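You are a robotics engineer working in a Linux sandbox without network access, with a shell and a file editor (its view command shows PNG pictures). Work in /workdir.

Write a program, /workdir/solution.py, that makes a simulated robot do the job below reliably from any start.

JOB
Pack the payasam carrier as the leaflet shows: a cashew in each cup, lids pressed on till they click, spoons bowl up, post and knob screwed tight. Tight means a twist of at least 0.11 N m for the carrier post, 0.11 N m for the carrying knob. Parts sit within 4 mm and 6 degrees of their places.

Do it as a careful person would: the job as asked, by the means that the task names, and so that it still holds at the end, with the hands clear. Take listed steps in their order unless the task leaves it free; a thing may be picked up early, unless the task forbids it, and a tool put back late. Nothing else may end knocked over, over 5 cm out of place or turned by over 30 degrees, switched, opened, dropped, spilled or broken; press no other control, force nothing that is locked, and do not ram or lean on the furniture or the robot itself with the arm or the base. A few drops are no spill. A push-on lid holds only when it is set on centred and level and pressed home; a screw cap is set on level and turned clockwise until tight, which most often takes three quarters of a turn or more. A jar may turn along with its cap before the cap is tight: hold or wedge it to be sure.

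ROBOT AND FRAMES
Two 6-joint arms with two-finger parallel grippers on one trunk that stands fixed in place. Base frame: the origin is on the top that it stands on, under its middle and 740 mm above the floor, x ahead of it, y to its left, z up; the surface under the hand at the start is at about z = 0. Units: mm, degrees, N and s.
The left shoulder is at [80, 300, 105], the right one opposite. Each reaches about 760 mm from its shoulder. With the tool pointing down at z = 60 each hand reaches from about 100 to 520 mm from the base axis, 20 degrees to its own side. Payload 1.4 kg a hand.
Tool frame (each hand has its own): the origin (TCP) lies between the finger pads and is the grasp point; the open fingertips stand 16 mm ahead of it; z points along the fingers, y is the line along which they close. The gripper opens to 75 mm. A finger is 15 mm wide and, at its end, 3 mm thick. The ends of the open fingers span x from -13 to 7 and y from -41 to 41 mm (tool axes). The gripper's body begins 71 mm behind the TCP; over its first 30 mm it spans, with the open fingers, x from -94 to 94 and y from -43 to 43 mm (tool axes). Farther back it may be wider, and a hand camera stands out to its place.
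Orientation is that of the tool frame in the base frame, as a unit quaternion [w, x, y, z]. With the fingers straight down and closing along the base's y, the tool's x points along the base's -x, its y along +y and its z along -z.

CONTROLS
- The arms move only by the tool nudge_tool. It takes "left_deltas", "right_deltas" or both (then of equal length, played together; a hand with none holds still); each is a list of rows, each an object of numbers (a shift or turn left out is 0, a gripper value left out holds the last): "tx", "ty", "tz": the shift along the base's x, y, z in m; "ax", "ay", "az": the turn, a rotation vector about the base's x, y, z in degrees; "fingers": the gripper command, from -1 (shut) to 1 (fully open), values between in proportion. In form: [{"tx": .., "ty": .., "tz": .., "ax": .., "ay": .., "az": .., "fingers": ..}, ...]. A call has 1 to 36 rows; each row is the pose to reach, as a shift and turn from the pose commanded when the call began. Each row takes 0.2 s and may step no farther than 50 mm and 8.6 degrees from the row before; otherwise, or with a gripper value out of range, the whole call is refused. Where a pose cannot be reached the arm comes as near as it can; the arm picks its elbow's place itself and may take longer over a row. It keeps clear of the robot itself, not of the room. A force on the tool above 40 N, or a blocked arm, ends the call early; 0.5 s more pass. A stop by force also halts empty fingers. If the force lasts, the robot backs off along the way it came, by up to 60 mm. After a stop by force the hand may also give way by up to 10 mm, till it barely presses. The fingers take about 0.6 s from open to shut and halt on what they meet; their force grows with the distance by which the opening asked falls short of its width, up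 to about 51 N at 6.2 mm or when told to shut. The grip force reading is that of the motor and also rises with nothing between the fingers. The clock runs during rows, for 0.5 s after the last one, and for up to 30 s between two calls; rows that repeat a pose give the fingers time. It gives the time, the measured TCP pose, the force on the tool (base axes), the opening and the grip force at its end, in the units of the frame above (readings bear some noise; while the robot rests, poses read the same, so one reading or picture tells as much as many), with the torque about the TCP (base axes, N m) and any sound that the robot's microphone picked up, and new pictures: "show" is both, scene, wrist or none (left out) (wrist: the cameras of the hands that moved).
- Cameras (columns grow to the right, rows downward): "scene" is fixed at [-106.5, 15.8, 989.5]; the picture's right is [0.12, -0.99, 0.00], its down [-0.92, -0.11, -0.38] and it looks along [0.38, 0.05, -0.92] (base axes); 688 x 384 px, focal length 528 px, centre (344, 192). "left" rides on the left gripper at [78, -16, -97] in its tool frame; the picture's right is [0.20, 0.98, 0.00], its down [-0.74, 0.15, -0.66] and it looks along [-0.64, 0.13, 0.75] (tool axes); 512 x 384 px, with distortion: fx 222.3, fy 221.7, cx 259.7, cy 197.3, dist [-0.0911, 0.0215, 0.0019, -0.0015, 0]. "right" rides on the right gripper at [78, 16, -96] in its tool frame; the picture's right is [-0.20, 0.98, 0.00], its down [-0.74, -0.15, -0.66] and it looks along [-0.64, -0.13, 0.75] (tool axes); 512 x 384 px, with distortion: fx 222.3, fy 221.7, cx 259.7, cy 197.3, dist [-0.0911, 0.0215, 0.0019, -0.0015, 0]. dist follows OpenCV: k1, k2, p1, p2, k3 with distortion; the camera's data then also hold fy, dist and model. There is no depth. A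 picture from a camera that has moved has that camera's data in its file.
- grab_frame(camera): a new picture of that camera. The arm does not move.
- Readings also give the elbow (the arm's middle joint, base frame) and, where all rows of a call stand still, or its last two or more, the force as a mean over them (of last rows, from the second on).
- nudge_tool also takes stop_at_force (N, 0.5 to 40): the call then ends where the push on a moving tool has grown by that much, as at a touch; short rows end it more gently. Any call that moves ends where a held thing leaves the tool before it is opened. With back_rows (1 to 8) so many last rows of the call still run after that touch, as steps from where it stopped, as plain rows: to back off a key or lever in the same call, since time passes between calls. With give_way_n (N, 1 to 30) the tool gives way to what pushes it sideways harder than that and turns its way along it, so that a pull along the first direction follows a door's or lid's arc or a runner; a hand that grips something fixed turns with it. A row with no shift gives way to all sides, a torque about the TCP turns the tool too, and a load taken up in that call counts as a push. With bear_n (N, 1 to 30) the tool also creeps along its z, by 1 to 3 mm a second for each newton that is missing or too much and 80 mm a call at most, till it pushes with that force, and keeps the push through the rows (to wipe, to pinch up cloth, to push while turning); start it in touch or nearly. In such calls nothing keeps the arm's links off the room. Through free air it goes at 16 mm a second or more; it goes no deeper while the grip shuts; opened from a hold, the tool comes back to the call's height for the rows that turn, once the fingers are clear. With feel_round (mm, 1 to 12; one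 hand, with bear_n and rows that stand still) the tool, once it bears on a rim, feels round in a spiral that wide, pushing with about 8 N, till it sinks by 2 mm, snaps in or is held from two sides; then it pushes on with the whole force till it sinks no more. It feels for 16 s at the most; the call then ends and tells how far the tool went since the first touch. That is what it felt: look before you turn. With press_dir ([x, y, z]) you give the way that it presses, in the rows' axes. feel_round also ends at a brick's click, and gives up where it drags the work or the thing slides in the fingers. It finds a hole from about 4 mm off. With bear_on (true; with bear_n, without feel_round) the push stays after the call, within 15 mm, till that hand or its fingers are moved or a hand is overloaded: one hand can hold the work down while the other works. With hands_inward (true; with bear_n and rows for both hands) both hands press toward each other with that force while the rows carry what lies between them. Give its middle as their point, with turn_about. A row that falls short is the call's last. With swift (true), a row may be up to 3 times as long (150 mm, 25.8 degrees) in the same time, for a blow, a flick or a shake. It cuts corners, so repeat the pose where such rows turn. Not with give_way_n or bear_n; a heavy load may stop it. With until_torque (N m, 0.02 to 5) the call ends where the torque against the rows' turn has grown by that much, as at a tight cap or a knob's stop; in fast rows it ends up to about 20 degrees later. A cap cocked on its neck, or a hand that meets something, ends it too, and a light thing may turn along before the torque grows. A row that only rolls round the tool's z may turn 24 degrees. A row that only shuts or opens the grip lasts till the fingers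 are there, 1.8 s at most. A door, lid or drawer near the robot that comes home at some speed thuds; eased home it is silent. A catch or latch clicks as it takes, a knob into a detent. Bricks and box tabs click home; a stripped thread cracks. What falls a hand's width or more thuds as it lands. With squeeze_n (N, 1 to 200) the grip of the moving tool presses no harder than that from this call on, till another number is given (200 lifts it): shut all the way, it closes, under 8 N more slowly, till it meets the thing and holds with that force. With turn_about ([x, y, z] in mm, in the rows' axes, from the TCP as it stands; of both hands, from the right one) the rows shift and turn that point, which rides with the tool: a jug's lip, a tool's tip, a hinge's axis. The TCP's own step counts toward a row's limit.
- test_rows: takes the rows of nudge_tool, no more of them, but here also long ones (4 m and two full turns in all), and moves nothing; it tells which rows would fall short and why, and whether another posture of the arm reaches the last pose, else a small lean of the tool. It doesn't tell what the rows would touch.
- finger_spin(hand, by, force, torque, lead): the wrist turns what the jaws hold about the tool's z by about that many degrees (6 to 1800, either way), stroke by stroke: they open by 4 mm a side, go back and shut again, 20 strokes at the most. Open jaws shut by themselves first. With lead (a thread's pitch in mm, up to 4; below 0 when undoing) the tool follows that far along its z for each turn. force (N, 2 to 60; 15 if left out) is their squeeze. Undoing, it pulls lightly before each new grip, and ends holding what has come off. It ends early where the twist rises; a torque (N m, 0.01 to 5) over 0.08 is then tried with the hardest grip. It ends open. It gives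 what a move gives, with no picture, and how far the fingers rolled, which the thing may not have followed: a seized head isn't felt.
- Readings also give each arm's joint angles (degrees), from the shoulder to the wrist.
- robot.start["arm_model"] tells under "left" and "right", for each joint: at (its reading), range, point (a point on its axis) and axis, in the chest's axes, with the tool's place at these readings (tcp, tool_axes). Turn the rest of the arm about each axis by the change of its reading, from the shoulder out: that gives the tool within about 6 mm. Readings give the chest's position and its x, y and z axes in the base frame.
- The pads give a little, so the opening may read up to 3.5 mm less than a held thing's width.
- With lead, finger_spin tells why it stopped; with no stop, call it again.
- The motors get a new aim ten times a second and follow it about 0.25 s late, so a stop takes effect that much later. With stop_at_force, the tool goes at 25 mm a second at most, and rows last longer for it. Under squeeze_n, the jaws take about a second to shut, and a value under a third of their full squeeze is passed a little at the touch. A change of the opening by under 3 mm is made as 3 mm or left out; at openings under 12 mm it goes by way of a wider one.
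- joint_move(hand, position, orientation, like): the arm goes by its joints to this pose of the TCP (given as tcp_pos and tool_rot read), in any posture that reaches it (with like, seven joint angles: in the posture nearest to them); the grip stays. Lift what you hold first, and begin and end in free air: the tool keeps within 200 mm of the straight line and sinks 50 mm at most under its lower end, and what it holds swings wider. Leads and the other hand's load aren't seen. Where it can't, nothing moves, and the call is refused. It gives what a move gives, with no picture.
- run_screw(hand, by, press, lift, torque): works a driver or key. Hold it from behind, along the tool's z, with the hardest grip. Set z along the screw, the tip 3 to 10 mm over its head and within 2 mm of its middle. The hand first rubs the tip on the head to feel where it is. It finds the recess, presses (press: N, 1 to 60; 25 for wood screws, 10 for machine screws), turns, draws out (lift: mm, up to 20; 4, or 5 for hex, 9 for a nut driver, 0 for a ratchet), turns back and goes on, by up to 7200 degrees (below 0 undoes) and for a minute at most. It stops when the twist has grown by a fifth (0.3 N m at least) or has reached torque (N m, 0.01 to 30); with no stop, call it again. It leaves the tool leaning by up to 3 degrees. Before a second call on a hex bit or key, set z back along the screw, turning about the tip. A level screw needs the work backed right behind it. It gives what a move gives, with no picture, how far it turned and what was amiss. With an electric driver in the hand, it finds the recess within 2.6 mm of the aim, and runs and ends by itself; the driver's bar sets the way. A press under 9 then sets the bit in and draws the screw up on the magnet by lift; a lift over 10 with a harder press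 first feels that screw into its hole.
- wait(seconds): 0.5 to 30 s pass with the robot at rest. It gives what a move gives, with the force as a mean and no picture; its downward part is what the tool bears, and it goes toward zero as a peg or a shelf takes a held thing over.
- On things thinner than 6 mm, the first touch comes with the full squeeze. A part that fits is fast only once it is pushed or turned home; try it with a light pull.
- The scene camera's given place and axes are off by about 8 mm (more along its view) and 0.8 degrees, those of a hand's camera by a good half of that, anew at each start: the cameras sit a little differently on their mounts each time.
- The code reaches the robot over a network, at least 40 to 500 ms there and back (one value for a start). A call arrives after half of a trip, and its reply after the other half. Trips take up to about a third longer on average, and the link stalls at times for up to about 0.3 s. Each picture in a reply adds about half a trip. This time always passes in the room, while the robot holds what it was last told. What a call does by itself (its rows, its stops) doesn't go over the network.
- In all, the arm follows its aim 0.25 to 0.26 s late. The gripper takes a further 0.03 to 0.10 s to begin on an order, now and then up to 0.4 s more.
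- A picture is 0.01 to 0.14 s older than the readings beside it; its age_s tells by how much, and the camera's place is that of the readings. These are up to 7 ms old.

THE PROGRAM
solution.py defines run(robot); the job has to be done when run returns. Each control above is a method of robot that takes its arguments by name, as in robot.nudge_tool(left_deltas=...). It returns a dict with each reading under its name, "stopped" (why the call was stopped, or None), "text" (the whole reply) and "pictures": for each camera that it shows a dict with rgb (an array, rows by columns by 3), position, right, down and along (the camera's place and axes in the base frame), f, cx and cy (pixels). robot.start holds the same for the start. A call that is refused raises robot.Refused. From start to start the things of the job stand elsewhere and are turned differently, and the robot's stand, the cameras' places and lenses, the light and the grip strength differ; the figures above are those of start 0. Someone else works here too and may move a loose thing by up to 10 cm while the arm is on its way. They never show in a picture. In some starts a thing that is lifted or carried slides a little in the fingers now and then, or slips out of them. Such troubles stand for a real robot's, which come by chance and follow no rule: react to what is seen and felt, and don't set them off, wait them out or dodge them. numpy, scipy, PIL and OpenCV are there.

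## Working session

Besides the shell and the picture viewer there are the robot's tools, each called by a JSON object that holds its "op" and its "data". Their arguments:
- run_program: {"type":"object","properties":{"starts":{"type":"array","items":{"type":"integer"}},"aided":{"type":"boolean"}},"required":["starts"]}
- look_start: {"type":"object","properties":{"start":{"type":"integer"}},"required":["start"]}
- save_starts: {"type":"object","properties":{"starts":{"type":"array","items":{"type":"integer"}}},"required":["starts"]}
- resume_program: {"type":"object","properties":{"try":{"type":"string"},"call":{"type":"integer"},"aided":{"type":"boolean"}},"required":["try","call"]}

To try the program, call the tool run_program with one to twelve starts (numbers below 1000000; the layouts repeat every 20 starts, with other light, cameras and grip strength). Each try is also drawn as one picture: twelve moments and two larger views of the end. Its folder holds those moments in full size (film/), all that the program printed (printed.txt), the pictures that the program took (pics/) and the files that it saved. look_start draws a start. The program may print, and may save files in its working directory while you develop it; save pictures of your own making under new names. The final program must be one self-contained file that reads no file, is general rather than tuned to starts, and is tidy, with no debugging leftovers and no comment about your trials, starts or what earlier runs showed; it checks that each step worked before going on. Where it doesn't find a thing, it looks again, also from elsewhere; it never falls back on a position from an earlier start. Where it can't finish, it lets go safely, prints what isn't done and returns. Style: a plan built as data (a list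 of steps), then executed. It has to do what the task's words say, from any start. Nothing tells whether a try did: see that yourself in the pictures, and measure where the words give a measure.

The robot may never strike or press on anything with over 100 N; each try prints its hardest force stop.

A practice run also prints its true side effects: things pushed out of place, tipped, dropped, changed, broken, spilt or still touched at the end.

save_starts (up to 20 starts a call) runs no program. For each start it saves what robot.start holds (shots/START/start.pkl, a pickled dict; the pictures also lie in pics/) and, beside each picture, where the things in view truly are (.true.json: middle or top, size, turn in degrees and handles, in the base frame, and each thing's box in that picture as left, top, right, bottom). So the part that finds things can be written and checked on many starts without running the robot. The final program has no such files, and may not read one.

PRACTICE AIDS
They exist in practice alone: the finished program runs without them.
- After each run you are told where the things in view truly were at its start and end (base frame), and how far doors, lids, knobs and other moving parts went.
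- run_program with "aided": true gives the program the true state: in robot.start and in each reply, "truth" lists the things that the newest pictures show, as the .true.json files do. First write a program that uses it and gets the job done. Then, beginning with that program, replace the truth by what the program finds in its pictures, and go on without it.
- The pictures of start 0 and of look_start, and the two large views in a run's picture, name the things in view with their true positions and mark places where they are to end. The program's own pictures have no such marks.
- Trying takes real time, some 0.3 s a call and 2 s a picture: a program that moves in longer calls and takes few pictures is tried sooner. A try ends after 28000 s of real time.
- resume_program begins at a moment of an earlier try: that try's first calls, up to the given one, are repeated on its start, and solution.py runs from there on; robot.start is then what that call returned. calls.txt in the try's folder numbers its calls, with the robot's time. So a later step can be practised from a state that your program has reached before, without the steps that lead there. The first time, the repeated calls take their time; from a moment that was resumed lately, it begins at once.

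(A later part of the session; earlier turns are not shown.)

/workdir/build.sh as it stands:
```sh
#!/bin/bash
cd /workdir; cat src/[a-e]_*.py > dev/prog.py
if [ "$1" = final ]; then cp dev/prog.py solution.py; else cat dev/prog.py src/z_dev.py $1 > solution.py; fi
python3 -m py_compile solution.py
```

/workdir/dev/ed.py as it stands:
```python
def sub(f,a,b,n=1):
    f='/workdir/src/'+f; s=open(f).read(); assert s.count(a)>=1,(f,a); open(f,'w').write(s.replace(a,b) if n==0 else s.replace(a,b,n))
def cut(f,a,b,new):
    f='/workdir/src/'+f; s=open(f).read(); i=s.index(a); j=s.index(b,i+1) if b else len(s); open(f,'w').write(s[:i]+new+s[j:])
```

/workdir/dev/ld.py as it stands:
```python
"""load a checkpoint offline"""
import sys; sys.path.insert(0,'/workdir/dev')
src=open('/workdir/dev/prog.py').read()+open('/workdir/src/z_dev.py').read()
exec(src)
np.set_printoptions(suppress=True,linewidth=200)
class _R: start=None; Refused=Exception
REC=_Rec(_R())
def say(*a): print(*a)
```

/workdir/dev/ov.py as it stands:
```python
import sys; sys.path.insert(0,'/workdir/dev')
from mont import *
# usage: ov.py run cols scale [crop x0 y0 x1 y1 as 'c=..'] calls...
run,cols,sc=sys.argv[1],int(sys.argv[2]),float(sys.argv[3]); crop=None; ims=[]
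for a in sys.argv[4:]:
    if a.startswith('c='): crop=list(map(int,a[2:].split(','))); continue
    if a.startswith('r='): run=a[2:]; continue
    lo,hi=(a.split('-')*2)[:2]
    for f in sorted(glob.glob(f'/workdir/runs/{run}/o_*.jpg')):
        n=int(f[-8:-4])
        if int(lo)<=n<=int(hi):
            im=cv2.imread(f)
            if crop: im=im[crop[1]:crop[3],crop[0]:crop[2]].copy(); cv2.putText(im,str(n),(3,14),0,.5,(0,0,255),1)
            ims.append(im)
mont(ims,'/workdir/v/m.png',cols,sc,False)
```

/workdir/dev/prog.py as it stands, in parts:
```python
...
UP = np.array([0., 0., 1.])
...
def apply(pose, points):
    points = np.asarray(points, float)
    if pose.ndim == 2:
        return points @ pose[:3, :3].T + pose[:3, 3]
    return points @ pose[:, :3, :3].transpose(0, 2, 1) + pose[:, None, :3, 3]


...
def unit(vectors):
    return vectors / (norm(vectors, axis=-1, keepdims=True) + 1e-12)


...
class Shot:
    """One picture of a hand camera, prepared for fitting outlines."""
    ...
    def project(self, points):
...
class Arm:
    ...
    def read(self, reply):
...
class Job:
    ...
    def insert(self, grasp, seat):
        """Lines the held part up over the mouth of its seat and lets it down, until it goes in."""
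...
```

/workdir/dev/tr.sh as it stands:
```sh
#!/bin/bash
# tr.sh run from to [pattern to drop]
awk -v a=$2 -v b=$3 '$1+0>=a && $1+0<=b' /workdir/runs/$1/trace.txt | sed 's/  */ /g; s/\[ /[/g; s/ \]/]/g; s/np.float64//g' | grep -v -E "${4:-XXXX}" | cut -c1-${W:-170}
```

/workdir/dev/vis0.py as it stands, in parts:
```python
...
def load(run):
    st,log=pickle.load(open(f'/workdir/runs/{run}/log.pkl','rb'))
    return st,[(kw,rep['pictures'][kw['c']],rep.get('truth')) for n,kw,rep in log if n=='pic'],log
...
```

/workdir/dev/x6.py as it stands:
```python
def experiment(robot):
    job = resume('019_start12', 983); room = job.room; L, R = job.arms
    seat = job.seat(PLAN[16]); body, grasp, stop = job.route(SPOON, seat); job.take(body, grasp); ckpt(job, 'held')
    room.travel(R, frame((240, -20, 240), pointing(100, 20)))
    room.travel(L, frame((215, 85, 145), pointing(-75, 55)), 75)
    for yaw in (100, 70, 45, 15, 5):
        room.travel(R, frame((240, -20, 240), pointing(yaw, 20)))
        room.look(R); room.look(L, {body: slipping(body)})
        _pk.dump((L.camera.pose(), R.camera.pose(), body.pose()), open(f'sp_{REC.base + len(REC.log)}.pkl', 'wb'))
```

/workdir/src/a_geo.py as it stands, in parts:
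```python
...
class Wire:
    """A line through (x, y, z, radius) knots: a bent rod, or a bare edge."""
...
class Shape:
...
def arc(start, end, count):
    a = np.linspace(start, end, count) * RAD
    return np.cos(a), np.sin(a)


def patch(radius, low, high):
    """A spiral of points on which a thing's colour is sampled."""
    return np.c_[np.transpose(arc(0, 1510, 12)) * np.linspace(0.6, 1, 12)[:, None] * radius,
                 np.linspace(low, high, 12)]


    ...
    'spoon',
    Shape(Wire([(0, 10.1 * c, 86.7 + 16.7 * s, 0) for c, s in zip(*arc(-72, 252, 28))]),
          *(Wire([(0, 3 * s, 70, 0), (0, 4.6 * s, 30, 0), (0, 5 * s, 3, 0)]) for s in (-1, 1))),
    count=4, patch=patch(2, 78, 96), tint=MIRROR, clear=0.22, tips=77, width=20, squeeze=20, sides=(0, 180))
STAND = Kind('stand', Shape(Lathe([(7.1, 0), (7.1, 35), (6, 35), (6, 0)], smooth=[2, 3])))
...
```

{"op": "resume_program", "data": {"try": "019_start12", "call": 983}}

```text
start 12: the program ran to its end; ended at 1591 s after 33 calls; force stops 0; side effects: pc spoon3 is still touched; picture: runs/020_start12/film.png
truly, at the start (base frame, mm): carrier base middle [315.0, 20.0, 22.0], turned -90.0 degrees; payasam cup middle [287.0, 192.0, 32.0], turned 122.0 degrees; payasam spoon middle [414.0, -140.0, 56.0], turned -90.0 degrees; payasam cup middle [265.0, 280.0, 32.0], turned 90.0 degrees; fried cashew middle [223.0, 341.0, 9.0], turned 4.0 degrees; payasam spoon middle [414.0, -190.0, 56.0], turned -90.0 degrees; payasam cup middle [375.0, 190.0, 32.0], turned 90.0 degrees; fried cashew middle [320.0, 304.0, 9.0], turned 25.0 degrees; payasam spoon middle [414.0, -240.0, 56.0], turned -90.0 degrees; payasam cup middle [375.0, 280.0, 32.0], turned 90.0 degrees; fried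 cashew middle [428.0, 318.0, 9.0], turned 134.0 degrees; payasam spoon middle [414.0, -290.0, 56.0], turned -90.0 degrees; keeper plate middle [265.0, -333.0, 10.0], turned 90.0 degrees; thick washer middle [350.0, -298.0, 8.0], turned 90.0 degrees; cup lid middle [253.0, -145.0, 10.0], turned 90.0 degrees; cup lid middle [253.0, -230.0, 10.0], turned 90.0 degrees
truly, at the end (base frame, mm): carrier base middle [315.0, 20.0, 22.0], turned -90.0 degrees; payasam cup middle [274.0, -22.0, 35.0], turned 71.0 degrees; payasam spoon middle [414.0, -140.0, 56.0], turned -90.0 degrees; payasam cup middle [274.0, 60.0, 35.0], turned 50.0 degrees; payasam spoon middle [414.0, -190.0, 56.0], turned -90.0 degrees; payasam cup middle [355.0, 60.0, 35.0], turned 100.0 degrees; payasam spoon middle [414.0, -240.0, 56.0], turned -90.0 degrees; payasam cup middle [354.0, -20.0, 35.0], turned 39.0 degrees; payasam spoon middle [244.0, -16.0, 196.0], turned -88.0 degrees; keeper plate middle [316.0, 20.0, 74.0], turned 151.0 degrees; thick washer middle [315.0, 19.0, 84.0], turned 131.0 degrees; cup lid middle [274.0, -22.0, 60.0], turned 59.0 degrees; cup lid middle [355.0, 60.0, 60.0], turned 119.0 degrees; cup lid middle [274.0, 60.0, 60.0], turned 80.0 degrees; cup lid middle [354.0, -20.0, 60.0], turned 131.0 degrees; carrying knob middle [315.0, 20.0, 108.0], turned 137.0 degrees
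real 45 cpu 2
```

```bash
cd /workdir; W=200 dev/tr.sh 020_start12 996 1030 'settle'; ls runs/020_start12/pics/*.png | tr '\n' ' '; ls runs/020_start12/sp_*
```

```text
999 look r [0.4 -0.2 0.3] spoon:0.65/0.8>[-5.1 0.5 3.5 -0.6 -3.9 -0.5] stand:0.29/1.0
999 CKPT held
1003 look r [-0.4 -1. 0.4] spoon:0.78/0.7 carrier:0.32/0.3
1004 look l [0. -0.6 0.5] carrier:0.45/0.4 spoon:0.22/0.8 lid:0.27/0.6 knob:0.25/1.0 washer:0.27/0.5
1006 look r [-0.3 -0.1 -0.3] spoon:0.72/0.8 carrier:0.32/0.4
1007 look l [-0. -0. -0.1] carrier:0.44/0.4 spoon:0.52/0.8>[5.5 1.4 -2.4 0.2 3.8 4.6] lid:0.22/0.6 knob:0.24/1.0 washer:0.24/0.5
1009 look r [-0.3 0.1 -0.2] spoon:0.44/0.8>[0.9 -0.8 -0. 0.5 1. -0.9] carrier:0.37/0.5 knob:0.29/1.0
1010 look l [-0. 0. -0.1] carrier:0.46/0.4 spoon:0.52/0.8>[0.1 0. -0.1 -0.6 0.1 -1.9] lid:0.20/0.6 knob:0.28/1.0 washer:0.27/0.5
1012 look r [-0.1 0.1 -0.1] spoon:0.39/0.8 carrier:0.39/0.4
1013 look l [-0. 0. -0.] carrier:0.48/0.4 spoon:0.42/0.7>[-0. -0. 0. 0.4 -0. 1.2] lid:0.19/0.6 knob:0.26/1.0 washer:0.25/0.5
1015 look r [-0.1 -0.1 -0.9] spoon:0.36/0.8 carrier:0.41/0.4
1016 look l [-0. 0. -0.1] carrier:0.45/0.4 spoon:0.38/0.7 lid:0.22/0.6 knob:0.24/1.0 washer:0.22/0.5
runs/020_start12/pics/1049_left.png runs/020_start12/pics/1053_right.png runs/020_start12/pics/1057_right.png runs/020_start12/pics/1061_right.png runs/020_start12/pics/1066_right.png runs/020_start12/pics/1070_right.png runs/020_start12/pics/1071_left.png runs/020_start12/pics/1073_right.png runs/020_start12/pics/1074_left.png runs/020_start12/pics/1076_right.png runs/020_start12/pics/1077_left.png runs/020_start12/pics/1079_right.png runs/020_start12/pics/1080_left.png runs/020_start12/pics/1082_right.png runs/020_start12/pics/1083_left.png runs/020_start12/sp_1004.pkl
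runs/020_start12/sp_1007.pkl
runs/020_start12/sp_1010.pkl
runs/020_start12/sp_1013.pkl
runs/020_start12/sp_1016.pkl
```

```bash
cd /workdir && cat > dev/t9.py <<'E'
exec(open('/workdir/dev/ld.py').read())
import json
from PIL import Image
d='/workdir/runs/020_start12/'
st,log=_pk.load(open(d+'log.pkl','rb'))
pic={c:[l[2]['pictures'][c] for l in log if l[2].get('pictures') and c in l[2]['pictures']][-1] for c in('left','right')}
ims=[]
for n,f,c in [(1004,1071,'left'),(1007,1074,'left'),(1010,1077,'left'),(1013,1080,'left'),(1016,1083,'left'),(1004,1070,'right'),(1016,1082,'right')]:
    Lc,Rc,B=_pk.load(open(d+f'sp_{n}.pkl','rb')); cam=Lc if c=='left' else Rc
    rgb=np.array(Image.open(d+f'pics/{f}_{c}.png').convert('RGB')); sh=Shot({**pic[c],'rgb':rgb},cam)
    eye=apply(inv(B),cam[:3,3]); side=unit(np.cross(UP,eye)); print(n,c,eye.round())
    s=7; u,v=np.meshgrid(np.arange(-15,15,1/s),np.arange(110,-8,-1/s))
    P=apply(B,(u[...,None]*side+v[...,None]*UP).reshape(-1,3)); U=sh.project(P).reshape(*u.shape,2).astype(np.float32)
    im=cv2.remap(rgb,U,None,cv2.INTER_CUBIC)[:,:,::-1].copy()
    for z in range(0,110,10):
        for x in (-5,0,5): cv2.circle(im,(int((x+15)*s),int((110-z)*s)),1,(0,255,0),-1)
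    ims.append(im)
cv2.imwrite('/workdir/v/m.png',np.hstack(ims))
E
python3 dev/t9.py
```

```text
1004 left [221.  28. -30.]
1007 left [170. 155. -15.]
1010 left [ 97. 210.  -9.]
1013 left [-27. 229. -16.]
1016 left [-70. 217. -20.]
1004 right [-104.   20.  172.]
1016 right [-112.   13.  163.]
```

View /workdir/v/m.png

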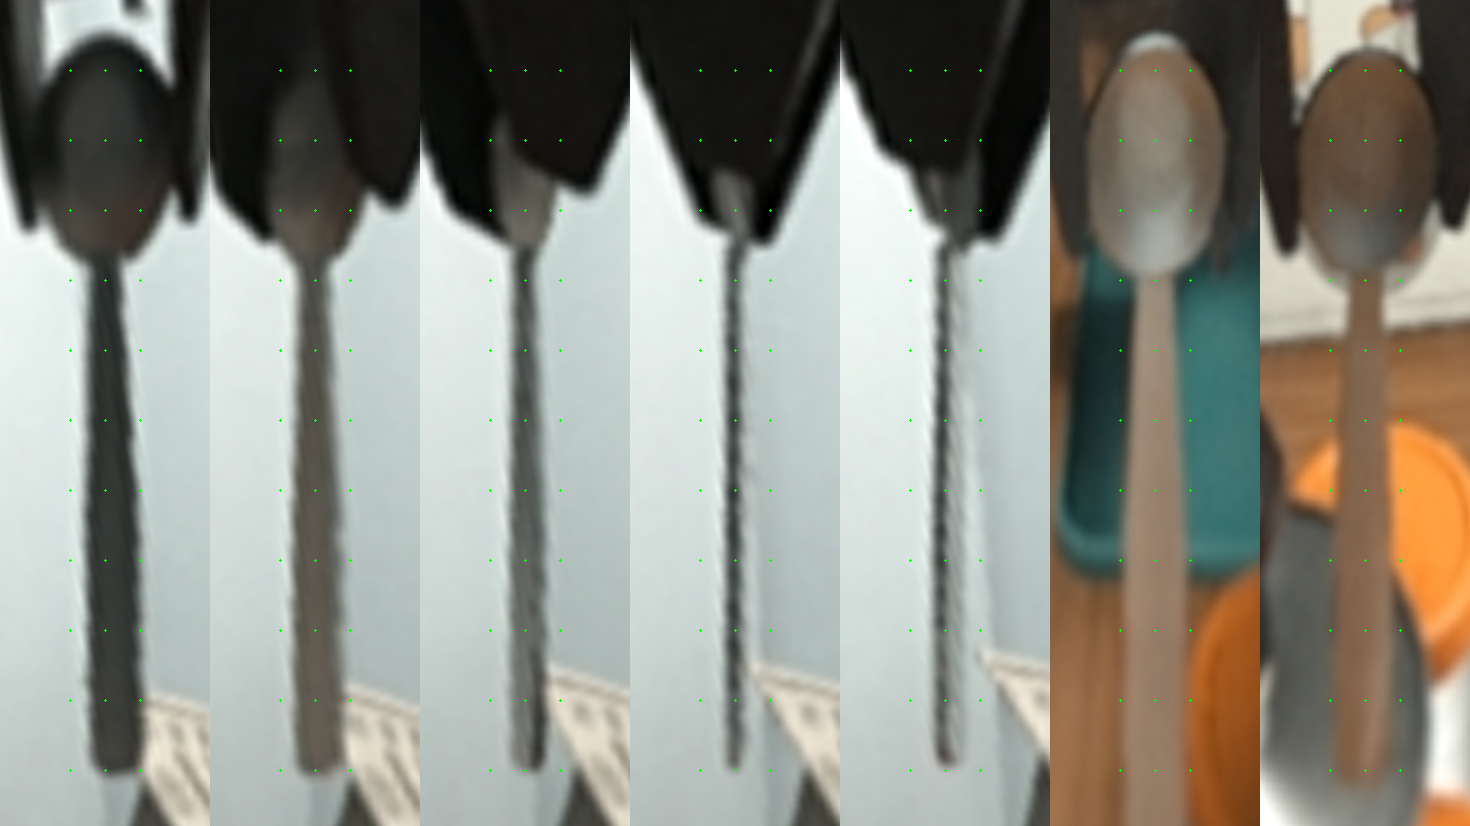

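```bash
cd /workdir && python3 - <<'E'
import sys; sys.path.insert(0,'dev')
from ed import *
cut('a_geo.py',"    Shape(Wire([(0, 10.1 * c","    count=4, patch=patch(2, 78","""    Shape(Wire([(0, 10 * c, 87.6 + 16.4 * s, 0) for c, s in zip(*arc(-74, 254, 28))]),
          *(Wire([(0, s * y, z, 0) for y, z in ((2.4, 71), (3.4, 45), (3.9, 25), (3.9, 8), (3.6, 1))]) for s in (-1, 1)),
          *(Wire([(0, -y, 0, 0), (0, y, 0, 0)]) for y in (2, 2.5, 3))),
""")
E
./build.sh dev/x6.py; W=200 dev/tr.sh 019_start12 742 760 'settle' | head; python3 dev/ov.py 019_start12 4 1.28 c=240,200,540,460 749-757 774 783 791 794-804 826 983
```

```text
742 look r [0.1 -0.4 0.5] carrier:0.42/0.3 plate:0.49/0.8>[0.6 0.2 -0.9 0.5 -0.4 -0.]
742 placed [0.4 -0.4 -1.2] 0.7
742 CKPT after 13
742 STEP 14 washer on the post
742 ROUTE washer [349. -298. 4.] [315. 20. 79.] 1.8 right 20.0 0.0 340.0 direct
745 look r [1.4 0.3 0.9] washer:0.45/1.0
749 look r [0.3 0.5 0.1] knob:0.30/0.7 washer:0.46/1.0
753 look r [1.1 0.3 -0.1]
757 look r [0.8 0.1 -0.1] washer:0.42/0.5>[-0.7 -0. -0.3 0. 3.8 -0.]
757 width 16.9
```

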